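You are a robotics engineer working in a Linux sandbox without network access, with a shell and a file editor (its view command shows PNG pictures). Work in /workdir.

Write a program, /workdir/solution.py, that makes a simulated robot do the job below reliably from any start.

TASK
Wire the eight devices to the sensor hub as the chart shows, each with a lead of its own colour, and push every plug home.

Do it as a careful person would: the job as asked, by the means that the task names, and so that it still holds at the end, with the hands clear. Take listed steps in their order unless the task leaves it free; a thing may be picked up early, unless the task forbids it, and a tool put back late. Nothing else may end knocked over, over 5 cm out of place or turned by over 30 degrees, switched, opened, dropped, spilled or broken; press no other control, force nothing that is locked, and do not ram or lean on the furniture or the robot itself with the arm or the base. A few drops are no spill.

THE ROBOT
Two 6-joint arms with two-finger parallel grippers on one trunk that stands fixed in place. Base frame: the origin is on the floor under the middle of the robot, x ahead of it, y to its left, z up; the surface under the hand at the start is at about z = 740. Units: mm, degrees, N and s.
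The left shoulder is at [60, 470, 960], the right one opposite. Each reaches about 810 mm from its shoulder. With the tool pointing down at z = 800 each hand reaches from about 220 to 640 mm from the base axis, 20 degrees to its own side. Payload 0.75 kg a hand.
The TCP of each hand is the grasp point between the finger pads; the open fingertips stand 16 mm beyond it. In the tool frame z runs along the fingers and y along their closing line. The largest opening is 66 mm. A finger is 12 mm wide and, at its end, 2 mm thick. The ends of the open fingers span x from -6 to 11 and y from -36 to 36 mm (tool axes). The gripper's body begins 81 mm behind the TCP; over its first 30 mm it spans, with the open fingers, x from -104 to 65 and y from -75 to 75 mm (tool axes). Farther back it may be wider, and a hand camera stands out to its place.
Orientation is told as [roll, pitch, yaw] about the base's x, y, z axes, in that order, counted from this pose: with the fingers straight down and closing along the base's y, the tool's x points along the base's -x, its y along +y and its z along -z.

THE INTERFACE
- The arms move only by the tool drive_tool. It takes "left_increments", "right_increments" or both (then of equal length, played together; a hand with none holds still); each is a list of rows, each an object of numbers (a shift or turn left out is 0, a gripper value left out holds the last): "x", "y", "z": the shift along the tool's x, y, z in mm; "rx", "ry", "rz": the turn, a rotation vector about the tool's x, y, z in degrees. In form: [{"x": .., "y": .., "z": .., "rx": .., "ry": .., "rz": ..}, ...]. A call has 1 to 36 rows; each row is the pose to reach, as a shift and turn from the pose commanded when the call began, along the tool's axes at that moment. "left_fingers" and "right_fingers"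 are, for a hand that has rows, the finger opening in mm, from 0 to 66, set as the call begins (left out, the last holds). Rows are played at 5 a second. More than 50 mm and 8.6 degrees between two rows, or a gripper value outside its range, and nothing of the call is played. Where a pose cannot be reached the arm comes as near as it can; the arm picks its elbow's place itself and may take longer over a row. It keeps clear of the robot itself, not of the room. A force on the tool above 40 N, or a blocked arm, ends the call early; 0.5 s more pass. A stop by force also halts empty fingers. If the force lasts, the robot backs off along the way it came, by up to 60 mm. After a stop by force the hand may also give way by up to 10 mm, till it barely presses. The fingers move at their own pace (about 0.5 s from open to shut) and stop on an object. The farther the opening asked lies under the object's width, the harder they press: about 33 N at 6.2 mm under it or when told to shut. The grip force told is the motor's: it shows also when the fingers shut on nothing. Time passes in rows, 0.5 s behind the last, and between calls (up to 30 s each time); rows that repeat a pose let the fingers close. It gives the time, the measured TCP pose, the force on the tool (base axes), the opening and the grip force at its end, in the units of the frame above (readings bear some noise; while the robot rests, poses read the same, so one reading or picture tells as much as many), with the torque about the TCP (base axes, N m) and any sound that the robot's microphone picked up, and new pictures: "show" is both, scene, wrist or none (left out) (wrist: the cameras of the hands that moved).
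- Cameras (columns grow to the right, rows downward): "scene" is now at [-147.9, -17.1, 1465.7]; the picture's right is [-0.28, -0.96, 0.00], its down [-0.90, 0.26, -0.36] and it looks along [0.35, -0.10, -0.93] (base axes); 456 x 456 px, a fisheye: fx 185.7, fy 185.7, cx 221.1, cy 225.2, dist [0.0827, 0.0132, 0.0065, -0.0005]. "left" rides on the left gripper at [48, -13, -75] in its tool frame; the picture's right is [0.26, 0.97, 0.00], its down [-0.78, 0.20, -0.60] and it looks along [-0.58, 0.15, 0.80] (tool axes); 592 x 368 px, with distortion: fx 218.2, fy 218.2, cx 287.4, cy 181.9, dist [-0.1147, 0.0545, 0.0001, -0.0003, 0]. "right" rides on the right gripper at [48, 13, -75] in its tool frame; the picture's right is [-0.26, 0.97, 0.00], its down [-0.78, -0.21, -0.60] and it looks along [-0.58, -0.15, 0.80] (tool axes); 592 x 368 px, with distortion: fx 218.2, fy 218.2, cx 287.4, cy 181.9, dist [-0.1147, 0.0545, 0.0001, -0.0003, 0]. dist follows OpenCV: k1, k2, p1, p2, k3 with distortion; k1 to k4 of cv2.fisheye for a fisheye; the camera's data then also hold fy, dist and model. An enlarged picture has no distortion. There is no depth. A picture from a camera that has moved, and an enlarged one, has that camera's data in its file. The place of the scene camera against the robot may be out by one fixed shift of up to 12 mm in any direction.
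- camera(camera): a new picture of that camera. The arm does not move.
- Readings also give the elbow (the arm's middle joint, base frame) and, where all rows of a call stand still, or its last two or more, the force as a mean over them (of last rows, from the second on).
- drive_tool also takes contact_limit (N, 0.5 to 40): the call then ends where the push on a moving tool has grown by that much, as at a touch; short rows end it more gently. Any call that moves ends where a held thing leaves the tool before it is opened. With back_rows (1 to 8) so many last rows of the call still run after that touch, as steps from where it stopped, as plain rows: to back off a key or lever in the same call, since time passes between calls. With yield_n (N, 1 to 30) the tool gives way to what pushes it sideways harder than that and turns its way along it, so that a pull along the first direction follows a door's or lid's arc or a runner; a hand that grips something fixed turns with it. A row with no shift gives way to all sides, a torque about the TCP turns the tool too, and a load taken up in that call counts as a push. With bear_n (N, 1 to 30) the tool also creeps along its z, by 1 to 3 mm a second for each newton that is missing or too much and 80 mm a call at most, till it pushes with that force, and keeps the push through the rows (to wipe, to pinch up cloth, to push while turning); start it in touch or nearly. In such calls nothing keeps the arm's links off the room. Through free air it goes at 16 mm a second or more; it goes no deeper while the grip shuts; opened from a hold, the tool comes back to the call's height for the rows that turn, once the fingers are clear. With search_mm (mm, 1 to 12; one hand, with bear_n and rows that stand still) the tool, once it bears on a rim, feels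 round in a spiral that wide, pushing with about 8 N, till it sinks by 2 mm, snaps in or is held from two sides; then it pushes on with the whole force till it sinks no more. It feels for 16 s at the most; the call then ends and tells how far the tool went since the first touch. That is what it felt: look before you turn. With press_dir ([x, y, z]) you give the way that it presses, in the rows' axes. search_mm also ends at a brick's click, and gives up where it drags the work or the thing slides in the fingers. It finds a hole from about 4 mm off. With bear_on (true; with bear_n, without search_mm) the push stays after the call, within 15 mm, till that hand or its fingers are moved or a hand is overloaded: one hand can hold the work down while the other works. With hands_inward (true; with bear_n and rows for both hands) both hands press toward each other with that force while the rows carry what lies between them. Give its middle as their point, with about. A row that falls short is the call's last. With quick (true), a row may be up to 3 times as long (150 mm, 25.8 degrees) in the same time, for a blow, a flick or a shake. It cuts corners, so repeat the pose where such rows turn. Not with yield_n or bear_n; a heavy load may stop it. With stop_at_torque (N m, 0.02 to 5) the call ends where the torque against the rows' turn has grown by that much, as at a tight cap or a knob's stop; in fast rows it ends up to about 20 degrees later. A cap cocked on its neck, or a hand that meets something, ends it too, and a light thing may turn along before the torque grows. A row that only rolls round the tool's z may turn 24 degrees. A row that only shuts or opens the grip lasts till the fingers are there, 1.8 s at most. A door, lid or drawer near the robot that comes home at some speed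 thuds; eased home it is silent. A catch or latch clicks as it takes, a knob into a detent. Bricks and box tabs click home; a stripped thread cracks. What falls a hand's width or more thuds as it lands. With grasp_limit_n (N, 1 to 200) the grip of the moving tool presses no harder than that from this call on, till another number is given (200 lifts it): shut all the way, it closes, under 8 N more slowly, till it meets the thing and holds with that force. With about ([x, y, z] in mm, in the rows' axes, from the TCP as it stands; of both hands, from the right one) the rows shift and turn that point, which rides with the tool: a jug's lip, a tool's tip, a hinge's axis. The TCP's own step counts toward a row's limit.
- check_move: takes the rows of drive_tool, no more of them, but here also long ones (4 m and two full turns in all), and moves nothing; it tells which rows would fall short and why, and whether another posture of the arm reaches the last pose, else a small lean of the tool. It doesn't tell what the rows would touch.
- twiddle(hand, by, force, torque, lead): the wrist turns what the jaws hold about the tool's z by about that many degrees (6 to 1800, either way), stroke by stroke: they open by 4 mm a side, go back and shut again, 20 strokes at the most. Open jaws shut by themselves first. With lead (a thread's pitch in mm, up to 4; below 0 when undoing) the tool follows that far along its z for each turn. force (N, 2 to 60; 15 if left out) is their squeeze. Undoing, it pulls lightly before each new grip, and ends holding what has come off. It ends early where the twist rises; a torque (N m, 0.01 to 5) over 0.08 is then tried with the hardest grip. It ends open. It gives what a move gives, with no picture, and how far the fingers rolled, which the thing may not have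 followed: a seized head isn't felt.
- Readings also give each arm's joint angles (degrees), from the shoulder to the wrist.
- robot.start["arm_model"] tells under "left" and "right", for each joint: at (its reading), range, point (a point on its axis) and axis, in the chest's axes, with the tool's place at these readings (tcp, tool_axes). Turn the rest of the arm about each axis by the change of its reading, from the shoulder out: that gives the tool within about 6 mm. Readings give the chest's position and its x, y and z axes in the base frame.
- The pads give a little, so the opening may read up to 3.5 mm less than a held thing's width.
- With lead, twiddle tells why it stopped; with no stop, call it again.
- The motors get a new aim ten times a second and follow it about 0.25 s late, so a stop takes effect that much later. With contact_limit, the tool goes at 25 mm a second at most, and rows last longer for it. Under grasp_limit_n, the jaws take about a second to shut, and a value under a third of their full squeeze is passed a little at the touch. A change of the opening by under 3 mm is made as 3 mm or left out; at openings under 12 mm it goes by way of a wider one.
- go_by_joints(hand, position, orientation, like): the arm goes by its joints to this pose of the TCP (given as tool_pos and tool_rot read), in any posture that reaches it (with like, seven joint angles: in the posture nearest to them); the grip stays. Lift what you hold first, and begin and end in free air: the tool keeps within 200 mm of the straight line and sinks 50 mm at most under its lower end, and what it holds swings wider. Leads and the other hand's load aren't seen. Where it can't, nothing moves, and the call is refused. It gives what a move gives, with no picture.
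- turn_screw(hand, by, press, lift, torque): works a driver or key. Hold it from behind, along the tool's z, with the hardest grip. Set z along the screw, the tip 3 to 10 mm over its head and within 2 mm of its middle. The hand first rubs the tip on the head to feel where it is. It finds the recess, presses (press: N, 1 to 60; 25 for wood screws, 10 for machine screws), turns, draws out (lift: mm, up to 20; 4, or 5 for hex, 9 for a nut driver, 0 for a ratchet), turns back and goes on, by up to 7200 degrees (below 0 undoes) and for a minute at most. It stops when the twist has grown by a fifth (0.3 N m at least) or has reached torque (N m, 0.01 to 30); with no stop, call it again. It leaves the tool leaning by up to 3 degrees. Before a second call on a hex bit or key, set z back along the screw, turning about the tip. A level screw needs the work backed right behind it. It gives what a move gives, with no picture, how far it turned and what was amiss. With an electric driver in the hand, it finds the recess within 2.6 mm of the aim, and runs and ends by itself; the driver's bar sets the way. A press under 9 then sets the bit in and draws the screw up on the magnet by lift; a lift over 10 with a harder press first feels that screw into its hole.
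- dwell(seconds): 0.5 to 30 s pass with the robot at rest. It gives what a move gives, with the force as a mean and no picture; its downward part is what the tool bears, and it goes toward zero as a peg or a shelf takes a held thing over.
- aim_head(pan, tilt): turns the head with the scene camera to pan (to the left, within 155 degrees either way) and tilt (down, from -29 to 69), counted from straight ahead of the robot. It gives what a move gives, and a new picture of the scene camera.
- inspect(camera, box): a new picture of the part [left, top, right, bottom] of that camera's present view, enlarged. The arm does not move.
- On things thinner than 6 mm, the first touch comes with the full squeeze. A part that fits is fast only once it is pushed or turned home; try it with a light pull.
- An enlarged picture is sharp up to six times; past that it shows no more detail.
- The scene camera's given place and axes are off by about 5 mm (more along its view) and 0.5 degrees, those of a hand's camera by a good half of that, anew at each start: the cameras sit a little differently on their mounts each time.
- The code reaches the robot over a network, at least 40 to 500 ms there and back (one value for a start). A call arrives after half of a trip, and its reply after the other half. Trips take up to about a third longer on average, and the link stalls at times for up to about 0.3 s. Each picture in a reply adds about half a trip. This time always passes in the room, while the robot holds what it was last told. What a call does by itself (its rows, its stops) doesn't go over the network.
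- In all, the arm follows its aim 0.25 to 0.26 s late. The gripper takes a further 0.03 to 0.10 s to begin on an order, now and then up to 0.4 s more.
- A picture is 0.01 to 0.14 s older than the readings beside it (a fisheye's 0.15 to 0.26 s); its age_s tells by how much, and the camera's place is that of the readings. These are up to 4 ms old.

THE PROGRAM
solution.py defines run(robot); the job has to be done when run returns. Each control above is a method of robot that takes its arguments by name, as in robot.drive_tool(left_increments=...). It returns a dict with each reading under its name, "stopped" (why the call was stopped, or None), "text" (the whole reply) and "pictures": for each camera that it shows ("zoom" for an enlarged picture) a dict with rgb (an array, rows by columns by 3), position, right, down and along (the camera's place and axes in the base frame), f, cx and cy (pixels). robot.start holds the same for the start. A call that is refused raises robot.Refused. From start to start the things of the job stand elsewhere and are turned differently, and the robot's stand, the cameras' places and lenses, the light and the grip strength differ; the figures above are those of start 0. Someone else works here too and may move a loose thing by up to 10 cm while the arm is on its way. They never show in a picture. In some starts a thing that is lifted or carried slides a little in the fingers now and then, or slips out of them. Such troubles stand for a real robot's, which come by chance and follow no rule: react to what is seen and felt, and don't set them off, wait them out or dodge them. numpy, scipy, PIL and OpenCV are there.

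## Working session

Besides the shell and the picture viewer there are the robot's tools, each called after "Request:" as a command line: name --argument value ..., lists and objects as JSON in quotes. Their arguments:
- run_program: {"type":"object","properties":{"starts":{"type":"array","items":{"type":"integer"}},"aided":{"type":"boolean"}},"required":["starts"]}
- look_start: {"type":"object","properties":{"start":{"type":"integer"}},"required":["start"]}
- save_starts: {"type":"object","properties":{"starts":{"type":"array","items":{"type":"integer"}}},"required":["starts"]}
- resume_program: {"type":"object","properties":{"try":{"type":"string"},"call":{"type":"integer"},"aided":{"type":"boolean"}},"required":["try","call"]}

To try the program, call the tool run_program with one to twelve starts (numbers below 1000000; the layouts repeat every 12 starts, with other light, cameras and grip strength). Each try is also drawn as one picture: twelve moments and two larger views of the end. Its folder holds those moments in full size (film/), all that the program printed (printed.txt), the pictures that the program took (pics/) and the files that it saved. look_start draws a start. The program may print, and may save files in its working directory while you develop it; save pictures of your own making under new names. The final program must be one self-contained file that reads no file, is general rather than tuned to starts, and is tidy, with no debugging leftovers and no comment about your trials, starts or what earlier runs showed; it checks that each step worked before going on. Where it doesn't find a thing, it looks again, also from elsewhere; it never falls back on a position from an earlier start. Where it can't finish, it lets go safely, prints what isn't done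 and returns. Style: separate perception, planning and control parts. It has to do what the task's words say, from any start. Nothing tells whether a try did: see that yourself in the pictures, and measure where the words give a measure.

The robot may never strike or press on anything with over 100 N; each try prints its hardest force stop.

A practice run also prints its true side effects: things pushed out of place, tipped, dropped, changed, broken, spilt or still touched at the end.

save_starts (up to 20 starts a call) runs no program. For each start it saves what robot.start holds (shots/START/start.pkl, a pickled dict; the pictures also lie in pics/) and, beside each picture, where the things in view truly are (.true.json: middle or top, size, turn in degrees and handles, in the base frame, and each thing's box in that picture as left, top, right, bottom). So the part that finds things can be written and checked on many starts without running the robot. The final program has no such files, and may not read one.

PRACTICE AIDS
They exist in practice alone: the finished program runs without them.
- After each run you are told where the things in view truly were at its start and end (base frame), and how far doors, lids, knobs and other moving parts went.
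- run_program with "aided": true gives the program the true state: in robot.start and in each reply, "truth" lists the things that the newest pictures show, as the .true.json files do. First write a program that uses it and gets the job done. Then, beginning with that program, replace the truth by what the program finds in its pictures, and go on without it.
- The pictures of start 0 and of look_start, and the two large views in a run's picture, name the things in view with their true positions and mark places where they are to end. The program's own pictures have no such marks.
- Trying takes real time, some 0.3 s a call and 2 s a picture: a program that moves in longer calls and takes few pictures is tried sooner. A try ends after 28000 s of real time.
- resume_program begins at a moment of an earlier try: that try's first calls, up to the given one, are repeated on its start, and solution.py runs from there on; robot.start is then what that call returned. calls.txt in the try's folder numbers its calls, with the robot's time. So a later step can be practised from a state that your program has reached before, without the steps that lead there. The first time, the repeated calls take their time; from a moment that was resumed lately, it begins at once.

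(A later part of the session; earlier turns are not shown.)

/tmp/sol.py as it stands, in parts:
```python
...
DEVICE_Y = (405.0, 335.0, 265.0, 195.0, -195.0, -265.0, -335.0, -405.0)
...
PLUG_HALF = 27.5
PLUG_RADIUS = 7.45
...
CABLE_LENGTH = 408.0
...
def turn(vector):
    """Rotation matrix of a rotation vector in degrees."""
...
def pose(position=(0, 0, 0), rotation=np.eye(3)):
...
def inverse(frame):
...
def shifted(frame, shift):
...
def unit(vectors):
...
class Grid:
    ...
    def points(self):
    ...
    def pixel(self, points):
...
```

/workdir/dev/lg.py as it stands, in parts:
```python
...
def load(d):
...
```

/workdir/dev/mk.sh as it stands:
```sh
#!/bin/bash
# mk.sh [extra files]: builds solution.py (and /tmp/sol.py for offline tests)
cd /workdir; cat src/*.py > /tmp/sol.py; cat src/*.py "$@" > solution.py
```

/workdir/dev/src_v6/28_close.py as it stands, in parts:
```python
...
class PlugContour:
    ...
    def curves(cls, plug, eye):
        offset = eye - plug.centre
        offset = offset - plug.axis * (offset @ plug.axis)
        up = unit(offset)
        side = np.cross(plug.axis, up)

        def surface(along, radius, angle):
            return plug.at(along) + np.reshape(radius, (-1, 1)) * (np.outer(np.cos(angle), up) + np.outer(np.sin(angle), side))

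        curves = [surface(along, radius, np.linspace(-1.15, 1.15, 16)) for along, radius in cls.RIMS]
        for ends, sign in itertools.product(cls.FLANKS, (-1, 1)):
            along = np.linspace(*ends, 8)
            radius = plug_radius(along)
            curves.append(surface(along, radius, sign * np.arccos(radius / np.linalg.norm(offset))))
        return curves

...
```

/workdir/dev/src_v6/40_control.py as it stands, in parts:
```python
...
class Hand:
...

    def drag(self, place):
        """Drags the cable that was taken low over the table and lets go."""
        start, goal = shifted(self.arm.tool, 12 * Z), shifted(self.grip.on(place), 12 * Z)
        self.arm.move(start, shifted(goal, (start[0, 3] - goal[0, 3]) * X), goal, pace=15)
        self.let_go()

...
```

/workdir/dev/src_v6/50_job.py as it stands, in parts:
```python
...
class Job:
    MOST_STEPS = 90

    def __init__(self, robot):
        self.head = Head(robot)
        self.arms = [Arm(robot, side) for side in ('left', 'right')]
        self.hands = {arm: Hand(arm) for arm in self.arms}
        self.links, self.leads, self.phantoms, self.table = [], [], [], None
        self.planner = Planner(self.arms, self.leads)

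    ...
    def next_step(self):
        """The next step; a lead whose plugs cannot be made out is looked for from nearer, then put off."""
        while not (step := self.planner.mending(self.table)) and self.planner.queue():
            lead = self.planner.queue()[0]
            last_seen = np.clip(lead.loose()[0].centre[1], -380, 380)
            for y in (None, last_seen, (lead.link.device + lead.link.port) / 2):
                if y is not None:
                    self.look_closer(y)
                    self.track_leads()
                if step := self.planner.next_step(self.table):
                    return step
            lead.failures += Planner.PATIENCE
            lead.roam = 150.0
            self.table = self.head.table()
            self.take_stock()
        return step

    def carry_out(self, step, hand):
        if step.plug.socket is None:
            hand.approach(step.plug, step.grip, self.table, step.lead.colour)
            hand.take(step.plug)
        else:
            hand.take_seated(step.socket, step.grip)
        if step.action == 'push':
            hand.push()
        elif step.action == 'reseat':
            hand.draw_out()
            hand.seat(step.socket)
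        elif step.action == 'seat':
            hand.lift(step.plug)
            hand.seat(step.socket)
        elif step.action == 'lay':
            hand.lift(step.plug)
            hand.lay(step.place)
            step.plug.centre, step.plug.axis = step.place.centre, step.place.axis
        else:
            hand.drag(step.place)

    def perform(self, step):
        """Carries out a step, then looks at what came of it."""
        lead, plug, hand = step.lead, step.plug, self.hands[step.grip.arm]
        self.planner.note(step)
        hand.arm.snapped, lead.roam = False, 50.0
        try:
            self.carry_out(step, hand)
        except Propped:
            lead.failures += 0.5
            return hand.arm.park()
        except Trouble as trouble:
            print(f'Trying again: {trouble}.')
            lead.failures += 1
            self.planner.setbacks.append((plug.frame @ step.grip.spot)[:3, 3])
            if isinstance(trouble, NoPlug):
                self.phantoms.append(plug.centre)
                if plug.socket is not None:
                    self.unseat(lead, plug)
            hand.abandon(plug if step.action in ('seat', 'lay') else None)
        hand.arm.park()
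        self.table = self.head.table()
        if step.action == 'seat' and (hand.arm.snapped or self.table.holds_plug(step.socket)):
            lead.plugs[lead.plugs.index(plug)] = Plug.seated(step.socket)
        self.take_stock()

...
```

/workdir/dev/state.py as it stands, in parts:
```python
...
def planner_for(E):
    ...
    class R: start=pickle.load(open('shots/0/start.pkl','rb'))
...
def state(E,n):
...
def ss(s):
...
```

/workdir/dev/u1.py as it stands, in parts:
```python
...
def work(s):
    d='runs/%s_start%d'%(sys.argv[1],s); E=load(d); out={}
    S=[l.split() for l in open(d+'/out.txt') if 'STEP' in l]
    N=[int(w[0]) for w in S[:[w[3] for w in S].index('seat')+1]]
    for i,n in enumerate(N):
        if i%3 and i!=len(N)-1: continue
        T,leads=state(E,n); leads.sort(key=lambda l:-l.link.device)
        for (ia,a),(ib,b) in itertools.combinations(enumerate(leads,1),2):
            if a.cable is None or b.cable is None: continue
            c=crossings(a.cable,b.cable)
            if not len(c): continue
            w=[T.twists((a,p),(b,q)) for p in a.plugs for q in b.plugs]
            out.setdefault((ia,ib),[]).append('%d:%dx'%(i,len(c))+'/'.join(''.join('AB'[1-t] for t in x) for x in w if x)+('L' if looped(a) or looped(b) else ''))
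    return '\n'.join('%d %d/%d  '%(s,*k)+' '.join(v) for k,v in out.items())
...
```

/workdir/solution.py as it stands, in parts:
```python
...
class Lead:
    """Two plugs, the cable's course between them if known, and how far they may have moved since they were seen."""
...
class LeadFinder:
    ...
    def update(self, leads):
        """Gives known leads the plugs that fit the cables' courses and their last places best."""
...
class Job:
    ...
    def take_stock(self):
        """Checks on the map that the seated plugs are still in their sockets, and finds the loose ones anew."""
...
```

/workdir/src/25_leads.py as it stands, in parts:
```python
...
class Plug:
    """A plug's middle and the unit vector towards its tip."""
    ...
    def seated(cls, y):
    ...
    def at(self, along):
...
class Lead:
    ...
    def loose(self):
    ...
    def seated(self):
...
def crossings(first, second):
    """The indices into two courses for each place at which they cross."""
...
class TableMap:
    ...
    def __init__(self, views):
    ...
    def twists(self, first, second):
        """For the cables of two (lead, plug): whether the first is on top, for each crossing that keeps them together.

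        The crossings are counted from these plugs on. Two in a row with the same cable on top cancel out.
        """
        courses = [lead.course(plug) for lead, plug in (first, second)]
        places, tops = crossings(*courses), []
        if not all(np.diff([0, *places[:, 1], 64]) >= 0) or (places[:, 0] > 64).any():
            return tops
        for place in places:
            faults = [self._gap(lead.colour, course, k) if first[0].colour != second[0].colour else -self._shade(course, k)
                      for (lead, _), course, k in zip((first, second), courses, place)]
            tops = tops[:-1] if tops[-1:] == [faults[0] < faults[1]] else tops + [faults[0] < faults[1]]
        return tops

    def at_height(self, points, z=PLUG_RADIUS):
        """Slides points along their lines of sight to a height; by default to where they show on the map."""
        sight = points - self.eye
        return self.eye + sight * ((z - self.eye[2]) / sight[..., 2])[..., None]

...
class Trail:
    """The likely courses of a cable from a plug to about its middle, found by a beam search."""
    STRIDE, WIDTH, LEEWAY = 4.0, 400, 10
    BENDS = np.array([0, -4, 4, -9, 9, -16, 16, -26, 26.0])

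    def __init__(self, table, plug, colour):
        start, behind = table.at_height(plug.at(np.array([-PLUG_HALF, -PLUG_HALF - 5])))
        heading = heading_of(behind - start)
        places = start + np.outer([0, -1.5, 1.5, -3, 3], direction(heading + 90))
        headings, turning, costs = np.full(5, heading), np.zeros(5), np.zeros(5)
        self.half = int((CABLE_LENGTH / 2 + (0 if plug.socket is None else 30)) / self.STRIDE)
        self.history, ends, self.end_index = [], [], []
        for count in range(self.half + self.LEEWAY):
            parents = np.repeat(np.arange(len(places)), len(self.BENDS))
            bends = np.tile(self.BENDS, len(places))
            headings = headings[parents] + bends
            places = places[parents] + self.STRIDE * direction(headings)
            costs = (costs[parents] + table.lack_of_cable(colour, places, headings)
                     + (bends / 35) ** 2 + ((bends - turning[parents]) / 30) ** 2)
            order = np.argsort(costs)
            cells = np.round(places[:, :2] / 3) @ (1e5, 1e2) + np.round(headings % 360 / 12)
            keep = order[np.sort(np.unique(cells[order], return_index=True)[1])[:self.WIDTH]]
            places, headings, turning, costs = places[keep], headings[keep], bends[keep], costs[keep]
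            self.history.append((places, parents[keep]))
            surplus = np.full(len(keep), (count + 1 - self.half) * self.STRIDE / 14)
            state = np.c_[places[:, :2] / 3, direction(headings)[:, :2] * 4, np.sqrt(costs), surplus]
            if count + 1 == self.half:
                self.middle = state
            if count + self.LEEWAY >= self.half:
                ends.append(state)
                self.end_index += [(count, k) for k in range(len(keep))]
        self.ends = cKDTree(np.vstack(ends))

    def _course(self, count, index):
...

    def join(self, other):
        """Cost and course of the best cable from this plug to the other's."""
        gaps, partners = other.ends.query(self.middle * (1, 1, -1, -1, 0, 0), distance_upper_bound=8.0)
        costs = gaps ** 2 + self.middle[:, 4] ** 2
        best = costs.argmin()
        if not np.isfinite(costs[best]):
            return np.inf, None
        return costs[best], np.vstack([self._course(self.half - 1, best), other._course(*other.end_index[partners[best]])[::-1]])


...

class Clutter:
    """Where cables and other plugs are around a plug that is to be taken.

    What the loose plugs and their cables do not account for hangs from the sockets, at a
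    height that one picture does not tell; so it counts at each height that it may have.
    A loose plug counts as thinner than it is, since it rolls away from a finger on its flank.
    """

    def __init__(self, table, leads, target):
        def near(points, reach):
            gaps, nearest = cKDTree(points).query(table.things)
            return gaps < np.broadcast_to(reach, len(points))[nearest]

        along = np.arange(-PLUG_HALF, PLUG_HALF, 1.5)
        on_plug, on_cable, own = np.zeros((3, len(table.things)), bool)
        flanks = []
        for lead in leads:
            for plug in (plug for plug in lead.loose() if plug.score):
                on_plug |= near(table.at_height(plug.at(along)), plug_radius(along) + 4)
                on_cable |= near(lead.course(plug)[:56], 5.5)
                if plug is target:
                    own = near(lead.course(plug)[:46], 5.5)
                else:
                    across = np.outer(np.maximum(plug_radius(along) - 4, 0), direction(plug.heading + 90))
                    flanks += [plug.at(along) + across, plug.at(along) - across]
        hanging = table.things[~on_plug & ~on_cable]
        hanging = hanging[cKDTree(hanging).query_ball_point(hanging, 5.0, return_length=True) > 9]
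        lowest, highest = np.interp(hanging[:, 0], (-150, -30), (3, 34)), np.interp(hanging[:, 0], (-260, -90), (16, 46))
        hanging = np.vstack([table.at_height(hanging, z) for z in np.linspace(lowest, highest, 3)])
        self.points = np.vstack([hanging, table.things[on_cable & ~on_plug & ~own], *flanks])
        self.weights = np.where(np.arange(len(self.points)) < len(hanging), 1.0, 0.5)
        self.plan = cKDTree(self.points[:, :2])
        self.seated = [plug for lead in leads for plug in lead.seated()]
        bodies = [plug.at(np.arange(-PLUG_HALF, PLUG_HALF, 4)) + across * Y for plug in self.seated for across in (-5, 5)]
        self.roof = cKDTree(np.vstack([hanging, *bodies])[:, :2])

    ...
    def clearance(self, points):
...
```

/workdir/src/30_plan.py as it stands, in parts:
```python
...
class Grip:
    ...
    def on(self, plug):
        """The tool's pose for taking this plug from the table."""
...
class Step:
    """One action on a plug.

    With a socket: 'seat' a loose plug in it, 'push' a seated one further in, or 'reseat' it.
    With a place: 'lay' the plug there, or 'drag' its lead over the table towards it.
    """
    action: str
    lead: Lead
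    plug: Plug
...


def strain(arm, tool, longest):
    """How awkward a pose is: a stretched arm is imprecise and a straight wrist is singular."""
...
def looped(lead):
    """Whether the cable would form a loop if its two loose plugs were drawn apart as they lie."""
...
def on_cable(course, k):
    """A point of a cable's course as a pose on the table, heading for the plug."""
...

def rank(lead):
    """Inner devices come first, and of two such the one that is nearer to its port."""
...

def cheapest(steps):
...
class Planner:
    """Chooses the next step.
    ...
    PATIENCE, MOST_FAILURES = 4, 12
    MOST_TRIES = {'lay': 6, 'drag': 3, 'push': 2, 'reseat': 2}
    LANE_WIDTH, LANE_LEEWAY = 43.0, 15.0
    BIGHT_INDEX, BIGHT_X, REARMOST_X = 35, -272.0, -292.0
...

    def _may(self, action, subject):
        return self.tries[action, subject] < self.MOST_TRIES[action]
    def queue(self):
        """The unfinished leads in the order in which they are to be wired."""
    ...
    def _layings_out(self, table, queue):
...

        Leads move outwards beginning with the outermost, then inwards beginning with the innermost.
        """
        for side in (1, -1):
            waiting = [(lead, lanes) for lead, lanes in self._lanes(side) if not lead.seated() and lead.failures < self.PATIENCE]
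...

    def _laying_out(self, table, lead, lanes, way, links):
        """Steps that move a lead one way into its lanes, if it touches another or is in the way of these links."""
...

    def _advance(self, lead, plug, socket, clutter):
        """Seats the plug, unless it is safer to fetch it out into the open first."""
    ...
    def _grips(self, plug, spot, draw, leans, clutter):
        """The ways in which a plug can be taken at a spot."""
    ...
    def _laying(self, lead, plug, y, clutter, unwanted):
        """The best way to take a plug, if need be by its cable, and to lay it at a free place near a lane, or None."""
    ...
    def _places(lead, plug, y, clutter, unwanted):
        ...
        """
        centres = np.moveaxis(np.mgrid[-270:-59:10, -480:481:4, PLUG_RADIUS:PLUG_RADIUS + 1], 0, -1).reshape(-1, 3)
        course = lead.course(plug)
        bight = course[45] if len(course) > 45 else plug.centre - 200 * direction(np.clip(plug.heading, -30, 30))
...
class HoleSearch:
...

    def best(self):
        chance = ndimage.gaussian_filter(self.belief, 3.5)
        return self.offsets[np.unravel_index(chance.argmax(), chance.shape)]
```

```bash
cd /workdir; python - <<'E'
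def sub(f,a,b):
    s=open(f).read(); assert s.count(a)==1,(f,a,s.count(a)); open(f,'w').write(s.replace(a,b))
f='src/25_leads.py'
sub(f,'''        """For the cables of two (lead, plug): whether the first is on top, for each crossing that keeps them together.

        The crossings are counted from these plugs on. Two in a row with the same cable on top cancel out.
        """
        courses = [lead.course(plug) for lead, plug in (first, second)]
        places, tops = crossings(*courses), []
        if not all(np.diff([0, *places[:, 1], 64]) >= 0) or (places[:, 0] > 64).any():
            return tops
''','''        """For two (lead, plug) whose strands wind round each other: at each crossing, whether the first is on top.

        The crossings are counted from the plugs on. Two in a row with the same cable on top cancel out.
        """
        courses = [lead.course(plug) for lead, plug in (first, second)]
        places, tops, length = crossings(*courses), [], len(courses[0])
        if not len(places) or places.max() > 0.65 * length or places[0].max() > length / 2 or (np.diff(places[:, 1]) < 0).any():
            return tops
''')
sub(f,'''    def at_height(self, points, z=PLUG_RADIUS):''','''    def without(self, colour, points):
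        """This map with the cables of a colour rubbed out about these points."""
        table = copy.copy(self)
        table.ridges = {colour: self.ridges[colour] * (cKDTree(points).query(self.grid.points(), distance_upper_bound=3.5)[0] > 3.5)}
        return table

    def at_height(self, points, z=PLUG_RADIUS):''')
sub(f,'''    """The likely courses of a cable from a plug to about its middle, found by a beam search."""''',
      '''    """The likely courses of a cable from a plug on, by default to about its middle, found by a beam search."""''')
sub(f,"def __init__(self, table, plug, colour):\n        start, behind","def __init__(self, table, plug, colour, length=CABLE_LENGTH / 2):\n        start, behind")
sub(f,"self.half = int((CABLE_LENGTH / 2 + (0 if plug.socket is None else 30)) / self.STRIDE)","self.count = int((length + (0 if plug.socket is None else 30)) / self.STRIDE)")
s=open(f).read().replace('self.half','self.count'); open(f,'w').write(s)
sub(f,'''    def join(self, other):''','''    def best(self):
        return self._course(self.count - 1, 0)

    def join(self, other):''')
sub(f,'''class Clutter:''','''def follow_cable(table, lead, leads):
    """Follows the cable of a half-wired lead from its socket on, and guesses that its loose plug is where it ends."""
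    courses = [other.cable if other.loose() else Trail.join(*(Trail(table, plug, other.colour) for plug in other.plugs))[1]
               for other in leads if other is not lead and other.colour == lead.colour]
    table = table.without(lead.colour, np.vstack([np.empty((0, 3))] + [course for course in courses if course is not None]))
    lead.cable = Trail(table, lead.seated()[0], lead.colour, CABLE_LENGTH - 15).best()
    plug, = lead.loose()
    plug.axis = unit(lead.cable[-1] - lead.cable[-4])
    plug.centre, plug.score = lead.cable[-1] + PLUG_HALF * plug.axis, 0.0


class Clutter:''')
sub(f,"def __init__(self, table, leads, target):\n","def __init__(self, table, leads, target, own_length=185.0):\n")
sub(f,"for plug in (plug for plug in lead.loose() if plug.score):","for plug in (plug for plug in lead.loose() if plug.score or plug is target):")
sub(f,"own = near(lead.course(plug)[:46], 5.5)","own = near(lead.course(plug)[:int(own_length / Trail.STRIDE)], 5.5)")
sub(f,"hanging = table.things[~on_plug & ~on_cable]","hanging = table.things[~on_plug & ~on_cable & ~own]")

f='src/28_close.py'
sub(f,"np.arccos(radius / np.linalg.norm(offset))","np.arccos(np.minimum(radius / np.linalg.norm(offset), 1))")

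f='src/30_plan.py'
sub(f,'''    With a place: 'lay' the plug there, or 'drag' its lead over the table towards it.
''','''    With a place: 'lay' the plug there, also to 'unhook' its lead from another; or take its
    cable and 'drag' that over the table, or 'haul' it over the wired cables, towards it.
''')
sub(f,"MOST_TRIES = {'lay': 6, 'drag': 3, 'push': 2, 'reseat': 2}","MOST_TRIES = {'lay': 6, 'unhook': 4, 'drag': 3, 'haul': 5, 'push': 2, 'reseat': 2}")
sub(f,'''    def _may(self, action, subject):''','''    def start_afresh(self):
        """After a step that worked, things lie differently: a lead that was put off gets another chance."""
        self.setbacks.clear()
        for lead in self.leads:
            lead.failures = min(lead.failures, self.PATIENCE - 1)

    def _may(self, action, subject):''')
sub(f,'''        Leads move outwards beginning with the outermost, then inwards beginning with the innermost.
        """
''','''        Once unhooked, leads move outwards beginning with the outermost, then inwards beginning with the innermost.
        """
        yield from self._unhookings(table, queue)
''')
sub(f,'''    def _laying_out(self, table, lead, lanes, way, links):''','''    def _unhookings(self, table, queue):
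        """Where two leads wind round each other, the plug of the upper strand has to go over the other's."""
        ends = [(lead, plug) for lead in queue if not lead.seated() and lead.cable is not None and not looped(lead) for plug in lead.plugs]
        for (lead, plug), (under, other) in itertools.permutations(ends, 2):
            twists = lead is not under and table.twists((lead, plug), (under, other))
            if twists and twists[0]:
                way = np.sign(other.centre[1] - plug.centre[1])
                step = self._shifting(table, lead, plug, other.centre[1], way, self.BERTH, self.BERTH * len(twists))
                yield step and self._may('unhook', step.lead) and replace(step, action='unhook')

    def _shifting(self, table, lead, plug, start, way, least, spare):
        """Lays a plug at least so far one way beyond start, with room to spare beyond it; if need be, first the next plug."""
        beyond = [(way * (other.centre[1] - start), owner, other) for owner in self.leads for other in owner.loose()]
        room, *neighbour = min((entry for entry in beyond if entry[0] > 0), key=lambda entry: entry[0], default=[np.inf])
        if room < least + spare:
            return self._shifting(table, *neighbour, start + way * room, way, least + spare + 10 - room, self.BERTH)
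        return self._laying(lead, plug, start + way * least, Clutter(table, self.leads, plug),
                            lambda y: np.where((way * (y - start) < least - 2) | (way * (y - start) > room - spare + 3), np.inf, 0.0))

    def _laying_out(self, table, lead, lanes, way, links):''')
sub(f,"LANE_WIDTH, LANE_LEEWAY = 43.0, 15.0","LANE_WIDTH, LANE_LEEWAY, BERTH = 43.0, 15.0, 23.0")
sub(f,'''    def _advance(self, lead, plug, socket, clutter):''','''    def hauling(self, table, lead):
        """Pulls at the cable of a half-wired lead so that its loose plug comes into the open, or gives None."""
        (anchor,), (plug,) = lead.seated(), lead.loose()
        course, clutter, steps = lead.course(plug), Clutter(table, self.leads, plug, CABLE_LENGTH), []
        goals = table_places(self.REARMOST_X, -85)
        for k in (k for k in range(12, 61, 3) if course[k, 0] > self.REARMOST_X and self._may('haul', lead)):
            trailing, apart = PLUG_HALF + k * Trail.STRIDE, np.linalg.norm(plug.centre - goals, axis=1)
            ends = goals + trailing * unit(plug.centre - goals)
            costs = (np.maximum(30 - clutter.clearance(ends), 0) / 5) ** 2 + np.abs(ends[:, 1] - lead.link.device) / 80
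            costs += ((ends[:, 0] + 160) / 50) ** 2
            span = np.linalg.norm(np.array([goals, goals * (1, 0, 1) + course[k] * Y]) - anchor.at(-PLUG_HALF), axis=2).max(0)
            costs[(apart < trailing + 50) | (span > CABLE_LENGTH - trailing)] = np.inf
            place = Plug(plug.centre + goals[costs.argmin()] - course[k], plug.axis)
            for heading in (0, 180):
                spot = inverse(plug.frame) @ on_cable(course, k) @ pose(rotation=turn(heading * Z))
                steps += [Step('haul', lead, plug, replace(grip, cost=grip.cost + costs.min() + strain(grip.arm, grip.on(place), 586)), place=place)
                          for grip in self._grips(plug, spot, 0.0, (0, 10), clutter)]
        return cheapest(step for step in steps if np.isfinite(step.grip.cost))

    def _advance(self, lead, plug, socket, clutter):''')
sub(f,"centres = np.moveaxis(np.mgrid[-270:-59:10, -480:481:4, PLUG_RADIUS:PLUG_RADIUS + 1], 0, -1).reshape(-1, 3)\n        course = lead.course(plug)",
      "centres, course = table_places(-270, -60), lead.course(plug)")
sub(f,'''def rank(lead):''','''def table_places(rear, front):
    """Places for a plug's middle on a part of the table."""
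    return np.moveaxis(np.mgrid[rear:front + 1:10, -480:481:4, PLUG_RADIUS:PLUG_RADIUS + 1], 0, -1).reshape(-1, 3)


def rank(lead):''')

f='src/40_control.py'
sub(f,'''    def drag(self, place):
        """Drags the cable that was taken low over the table and lets go."""
        start, goal = shifted(self.arm.tool, 12 * Z), shifted(self.grip.on(place), 12 * Z)''','''    def drag(self, place, height):
        """Drags the cable that was taken at this height over the table and lets go."""
        start, goal = shifted(self.arm.tool, height * Z), shifted(self.grip.on(place), height * Z)''')

f='src/50_job.py'
sub(f,"MOST_STEPS = 90","MOST_STEPS = 100")
sub(f,'''        """The next step; a lead whose plugs cannot be made out is looked for from nearer, then put off."""''',
      '''        """The next step. A plug that cannot be made out is looked for from nearer, then pulled out by its cable, then put off."""''')
sub(f,'''            lead.failures += Planner.PATIENCE
            lead.roam = 150.0
''','''            lead.roam = 150.0
            if lead.seated():
                if lead.cable is None:
                    follow_cable(self.table, lead, self.leads)
                if step := self.planner.hauling(self.table, lead):
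                    return step
            lead.failures += Planner.PATIENCE
''')
sub(f,'''        elif step.action == 'lay':
''','''        elif step.action in ('lay', 'unhook'):
''')
sub(f,"            hand.drag(step.place)\n","            hand.drag(step.place, 12 if step.action == 'drag' else 60)\n")
sub(f,"hand.arm.snapped, lead.roam = False, 50.0","hand.arm.snapped, lead.roam = False, 150.0 if step.action == 'haul' else 50.0")
sub(f,"            self.carry_out(step, hand)\n","            self.carry_out(step, hand)\n            self.planner.start_afresh()\n")
sub(f,"if step.action in ('seat', 'lay') else None","if step.action in ('seat', 'lay', 'unhook') else None")
E
bash dev/mk.sh; cat > dev/u2.py <<'E'
# u2.py RUN START CALL LEAD: follow the cable and propose a haul on a recorded state
exec(open('dev/state.py').read())
import time
ims=[]
for spec in sys.argv[1:]:
    run,s,n,k=spec.split(',')
    E=load('runs/%s_start%s'%(run,s)); arms=planner_for(E); T,leads=state(E,int(n)); P=Planner(arms,leads)
    lead=[l for l in leads if l.link.device==DEVICE_Y[int(k)-1]][0]; t=time.time()
    follow_cable(T,lead,leads); st=P.hauling(T,lead); print(spec,ss(st),'%.0fs'%(time.time()-t))
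    im=np.clip(T.image*1.2,0,255).astype(np.uint8)[...,::-1].copy(); im=cv2.resize(im,None,fx=2,fy=2)
    px=lambda p:tuple(int(2*v) for v in T.grid.pixel(np.array(p))[::-1])
    for p in lead.cable[::2]: cv2.circle(im,px(p),1,(255,0,0),-1)
    cv2.circle(im,px(lead.loose()[0].centre),5,(0,255,0),1)
    if st: cv2.arrowedLine(im,px(st.grip.on(st.plug)[:3,3]),px(st.grip.on(st.place)[:3,3]),(0,0,255),1)
    ims.append(im[:,:1000] if lead.link.device>0 else im[:,-1000:])
cv2.imwrite('/tmp/m.png',np.vstack(ims))
E
python dev/u2.py 025,58,670,1 025,59,1030,2
```

```text
025,58,670,1 haul 1 left (-454,138,7 h177 p-0 s0.00) -> (-262,332,7 h177 p-0 s1.00) spot 171 draw 0 l0 r0/0 hz 0.0 c5.0 1s
025,59,1030,2 haul 2 left (-74,317,7 h59 p-0 s0.00) -> (-193,353,7 h59 p-0 s1.00) spot 75 draw 0 l0 r0/0 hz 8.0 c8.4 1s
```

View /tmp/m.png

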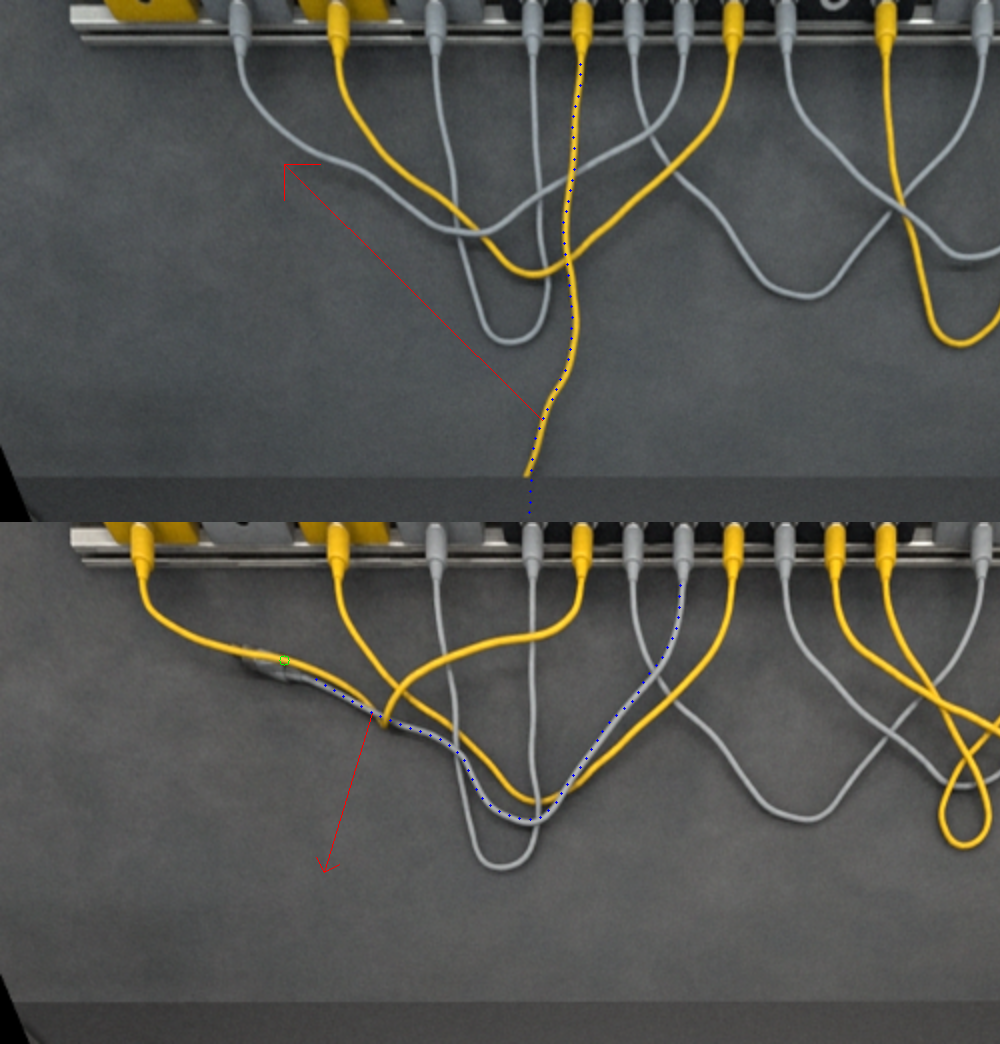

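```bash
cd /workdir; python - <<'E'
def sub(f,a,b):
    s=open(f).read(); assert s.count(a)==1,(f,a,s.count(a)); open(f,'w').write(s.replace(a,b))
sub('src/25_leads.py',"CABLE_LENGTH - 15).best()","CABLE_LENGTH).best()")
f='src/30_plan.py'
sub(f,"(span > CABLE_LENGTH - trailing)]","(span > CABLE_LENGTH - trailing - 10)]")
sub(f,"            costs += ((ends[:, 0] + 160) / 50) ** 2\n","            costs += ((ends[:, 0] + 160) / 50) ** 2 + abs(k - 21 - 9 * self.tries['haul', lead]) / 10\n")
sub(f,"for k in range(12, 61, 3) if","for k in range(15, 64, 3) if")
E
bash dev/mk.sh; cat > dev/u3.py <<'E'
exec(open('dev/state.py').read())
import multiprocessing as mp,time
def work(s):
    d='runs/025_start%d'%s; E=load(d); arms=planner_for(E)
    n=[int(l.split()[0]) for l in open(d+'/out.txt') if 'STEP' in l][0]
    T,leads=state(E,n); P=Planner(arms,leads); t=time.time()
    steps=list(P._unhookings(T,P.queue()))
    im=np.clip(T.image*1.2,0,255).astype(np.uint8)[...,::-1].copy()
    px=lambda p:tuple(int(v) for v in T.grid.pixel(np.array(p))[::-1])
    for st in steps:
        if st: cv2.arrowedLine(im,px(st.plug.centre),px(st.place.centre),(0,0,255),1)
    cv2.putText(im,str(s),(5,45),0,.6,(0,255,0))
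    return '%d: '%s+'\n    '.join(map(ss,steps))+'  %.0fs'%(time.time()-t),im[25:240]
with mp.Pool(2) as p: R=p.map(work,range(54,66))
for r,_ in R: print(r.replace(',7 h',' h').replace(' p-0','').replace(' p0','').replace(' s1.00',''))
cv2.imwrite('/tmp/m.png',np.vstack([np.hstack([R[i][1],R[i+1][1]]) for i in range(0,12,2)]))
E
python dev/u3.py; python dev/u2.py 025,58,670,1 025,59,1030,2 >/tmp/o; cat /tmp/o; python dev/u3.py >/dev/null
```

```text
54: unhook 5 right (-68,-20 h11 s0.81) -> (-60,-56 h2) spot 0 draw 0 l18 r0/0 hz 0.0 c1.4  1s
55: unhook 3 left (-60,166 h0 s0.87) -> (-130,204 h18) spot 0 draw 0 l26 r0/0 hz 0.0 c6.6  0s
56: unhook 3 left (-134,191 h-12 s0.82) -> (-120,204 h-7) spot 0 draw 0 l10 r0/0 hz 0.0 c0.6  1s
57: unhook 1 left (-135,402 h-9 s0.85) -> (-130,440 h4) spot 0 draw 0 l10 r0/0 hz 0.0 c0.3  1s
58:   0s
59:   0s
60: unhook 5 right (-134,-37 h19 s0.78) -> (-130,-52 h12) spot 0 draw 0 l10 r0/0 hz 0.0 c0.3  1s
61: unhook 7 right (-72,-278 h-20 s0.86) -> (-90,-308 h-32) spot 0 draw 0 l18 r0/0 hz 0.0 c0.6  1s
62:   0s
63: unhook 7 right (-164,-262 h-21 s0.80) -> (-160,-300 h-32) spot 0 draw 0 l10 r0/0 hz 0.0 c1.6  1s
64:   0s
65: unhook 5 right (-94,-85 h-11 s0.76) -> (-90,-68 h-12) spot 0 draw 0 l10 r0/0 hz 0.0 c0.4  1s
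025,58,670,1 haul 1 left (-470,139,7 h177 p-0 s0.00) -> (-274,311,7 h177 p-0 s1.00) spot 183 draw 0 l0 r0/0 hz 0.0 c8.2 1s
025,59,1030,2 haul 2 left (-73,334,7 h67 p-0 s0.00) -> (-189,338,7 h67 p-0 s1.00) spot 99 draw 0 l0 r0/0 hz 8.0 c8.9 2s
```

View /tmp/m.png

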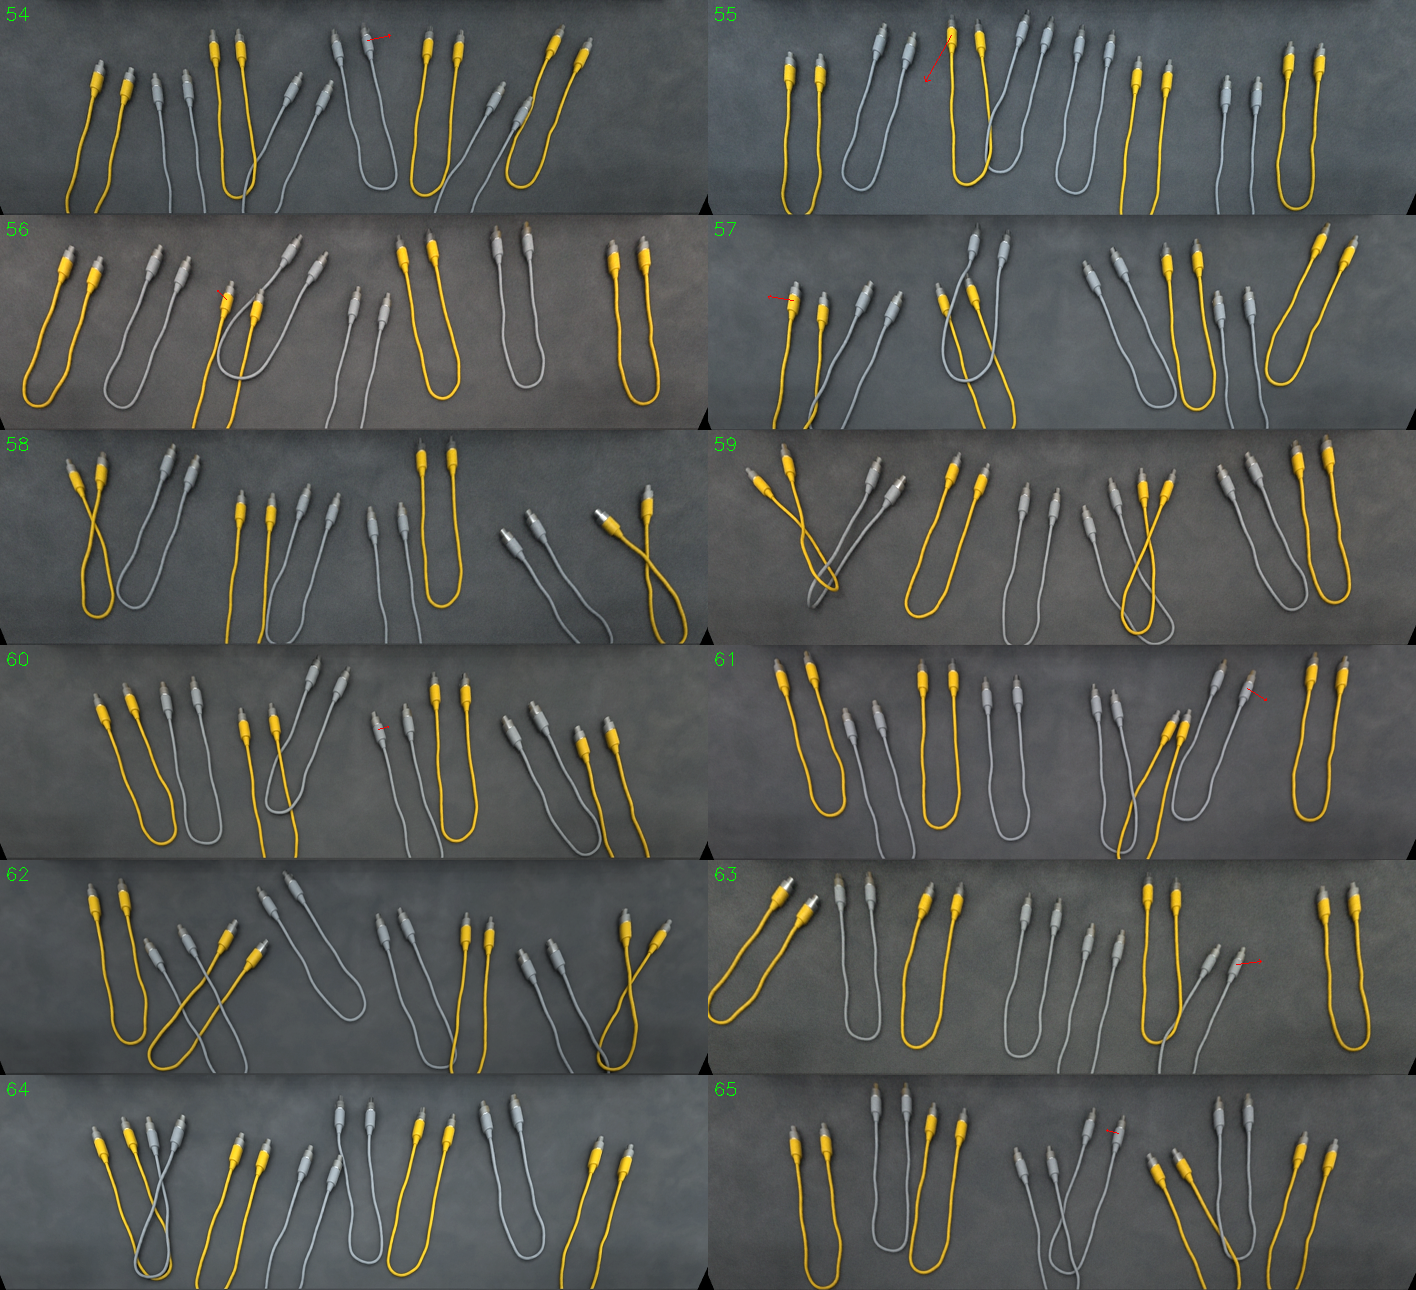

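```bash
cd /workdir; cat > dev/mkres.py <<'E'
# mkres.py RUNDIR CALL: writes dev/res.py, a stub that takes up the recorded leads when a try is resumed
exec(open('dev/lg.py').read())
import base64
E=load(sys.argv[1]); n=int(sys.argv[2])
st=[e for e in E if e['tag']=='log'][0]['start']
Ls=[e for e in E if e['tag']=='leads' and e['n']<=n][-1]['leads']
def plain(x):
    if isinstance(x,np.ndarray): return x.tolist()
    if isinstance(x,np.generic): return x.item()
    if isinstance(x,dict): return {k:plain(v) for k,v in x.items()}
    if isinstance(x,(list,tuple)): return [plain(v) for v in x]
    return x
open('dev/res.py','w').write('''

SAVED=%r
LEADS=%r
_run2=run
def run(robot):
    if robot.start.get('clock',0)>1:
        pics={s:robot.camera(camera=s)['pictures'][s] for s in('left','right')}
        st=dict(SAVED); st.update(robot.start); st.update(robot.dwell(seconds=0.5)); st['pictures']=pics
        class R:
            start=st; Refused=robot.Refused
            def __getattr__(s,n): return getattr(robot,n)
        def find_leads(job):
            job.table=job.head.table()
            job.leads[:]=[Lead(l['colour'],[Plug(np.array(p[0]),np.array(p[1]),*p[2:]) for p in l['plugs']],[k for k in job.links if k.device==l['link'][0]][0],roam=l['roam']) for l in LEADS]
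            job.take_stock()
        Job.find_leads=find_leads
        return _run2(R())
    _run2(robot)
'''%(plain({k:st[k] for k in('arm_model','chest position','chest axes')}),plain([dict(l,cable=None) for l in Ls])))
E
grep -n "^66[5-9] \|^67[0-3] " runs/025_start58/calls.txt; python dev/mkres.py runs/025_start58 668; cp -r src dev/src_v7; bash dev/mk.sh dev/rec.py dev/res.py; python -c "exec(open('solution.py').read())"; timeout 900 python dev/mock2.py 0 1 2>&1 | tail -5
```

```text
665:665 1206.8 s drive_tool
666:666 1207.2 s inspect
667:667 1207.6 s inspect
668:668 1208.0 s inspect
669:669 1213.0 s drive_tool
670:670 1213.3 s inspect
671:671 1215.2 s drive_tool
672:672 1215.5 s inspect
673:673 1217.5 s drive_tool
    yield from self._unhookings(table, queue)
  File "/tmp/sol.py", line 1411, in _unhookings
    twists = lead is not under and table.twists((lead, plug), (under, other))
                                   ^^^^^^^^^^^^
AttributeError: 'FakeTable' object has no attribute 'twists'
```

```bash
cd /workdir; grep -n "class FakeTable" -A6 dev/mock2.py | cut -c1-160; sed -i 's/^class FakeTable\(.*\)$/class FakeTable\1\n    def twists(s,a,b): return []/' dev/mock2.py; timeout 900 python dev/mock2.py 0 1 2>&1 | tail -4 | cut -c1-200
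```

```text
3:class FakeTable:
4-    def __init__(s,leads):
5-        s.eye=np.array([-650,20,740.]); pts=[]; s.empty_sockets=set(); s.plugs={}
6-        for l in leads:
7-            a,b=l.plugs; A,B=a.at(-27.5),b.at(-27.5)
8-            for m in np.arange(100,1500,10):
9-                c=CubicHermiteSpline([0,1],[A,B],[-a.axis*m,b.axis*m])(np.linspace(0,1,300)); L=np.r_[0,np.cumsum(np.linalg.norm(np.diff(c,axis=0),axis=1))]

layout 0
drag377>-103,429@178 L0/0/0 h0 c0 b21; drag377>-103,429@178 L0/0/0 h0 c0 b21; drag377>-103,429@178 L0/0/0 h0 c0 b21; lay377>-150,452@0 L10/0/0 h0 c1 b29; lay333>-140,412@0 L10/0/0 h0 c0 b32; drag281>-
3965 888 36s
```

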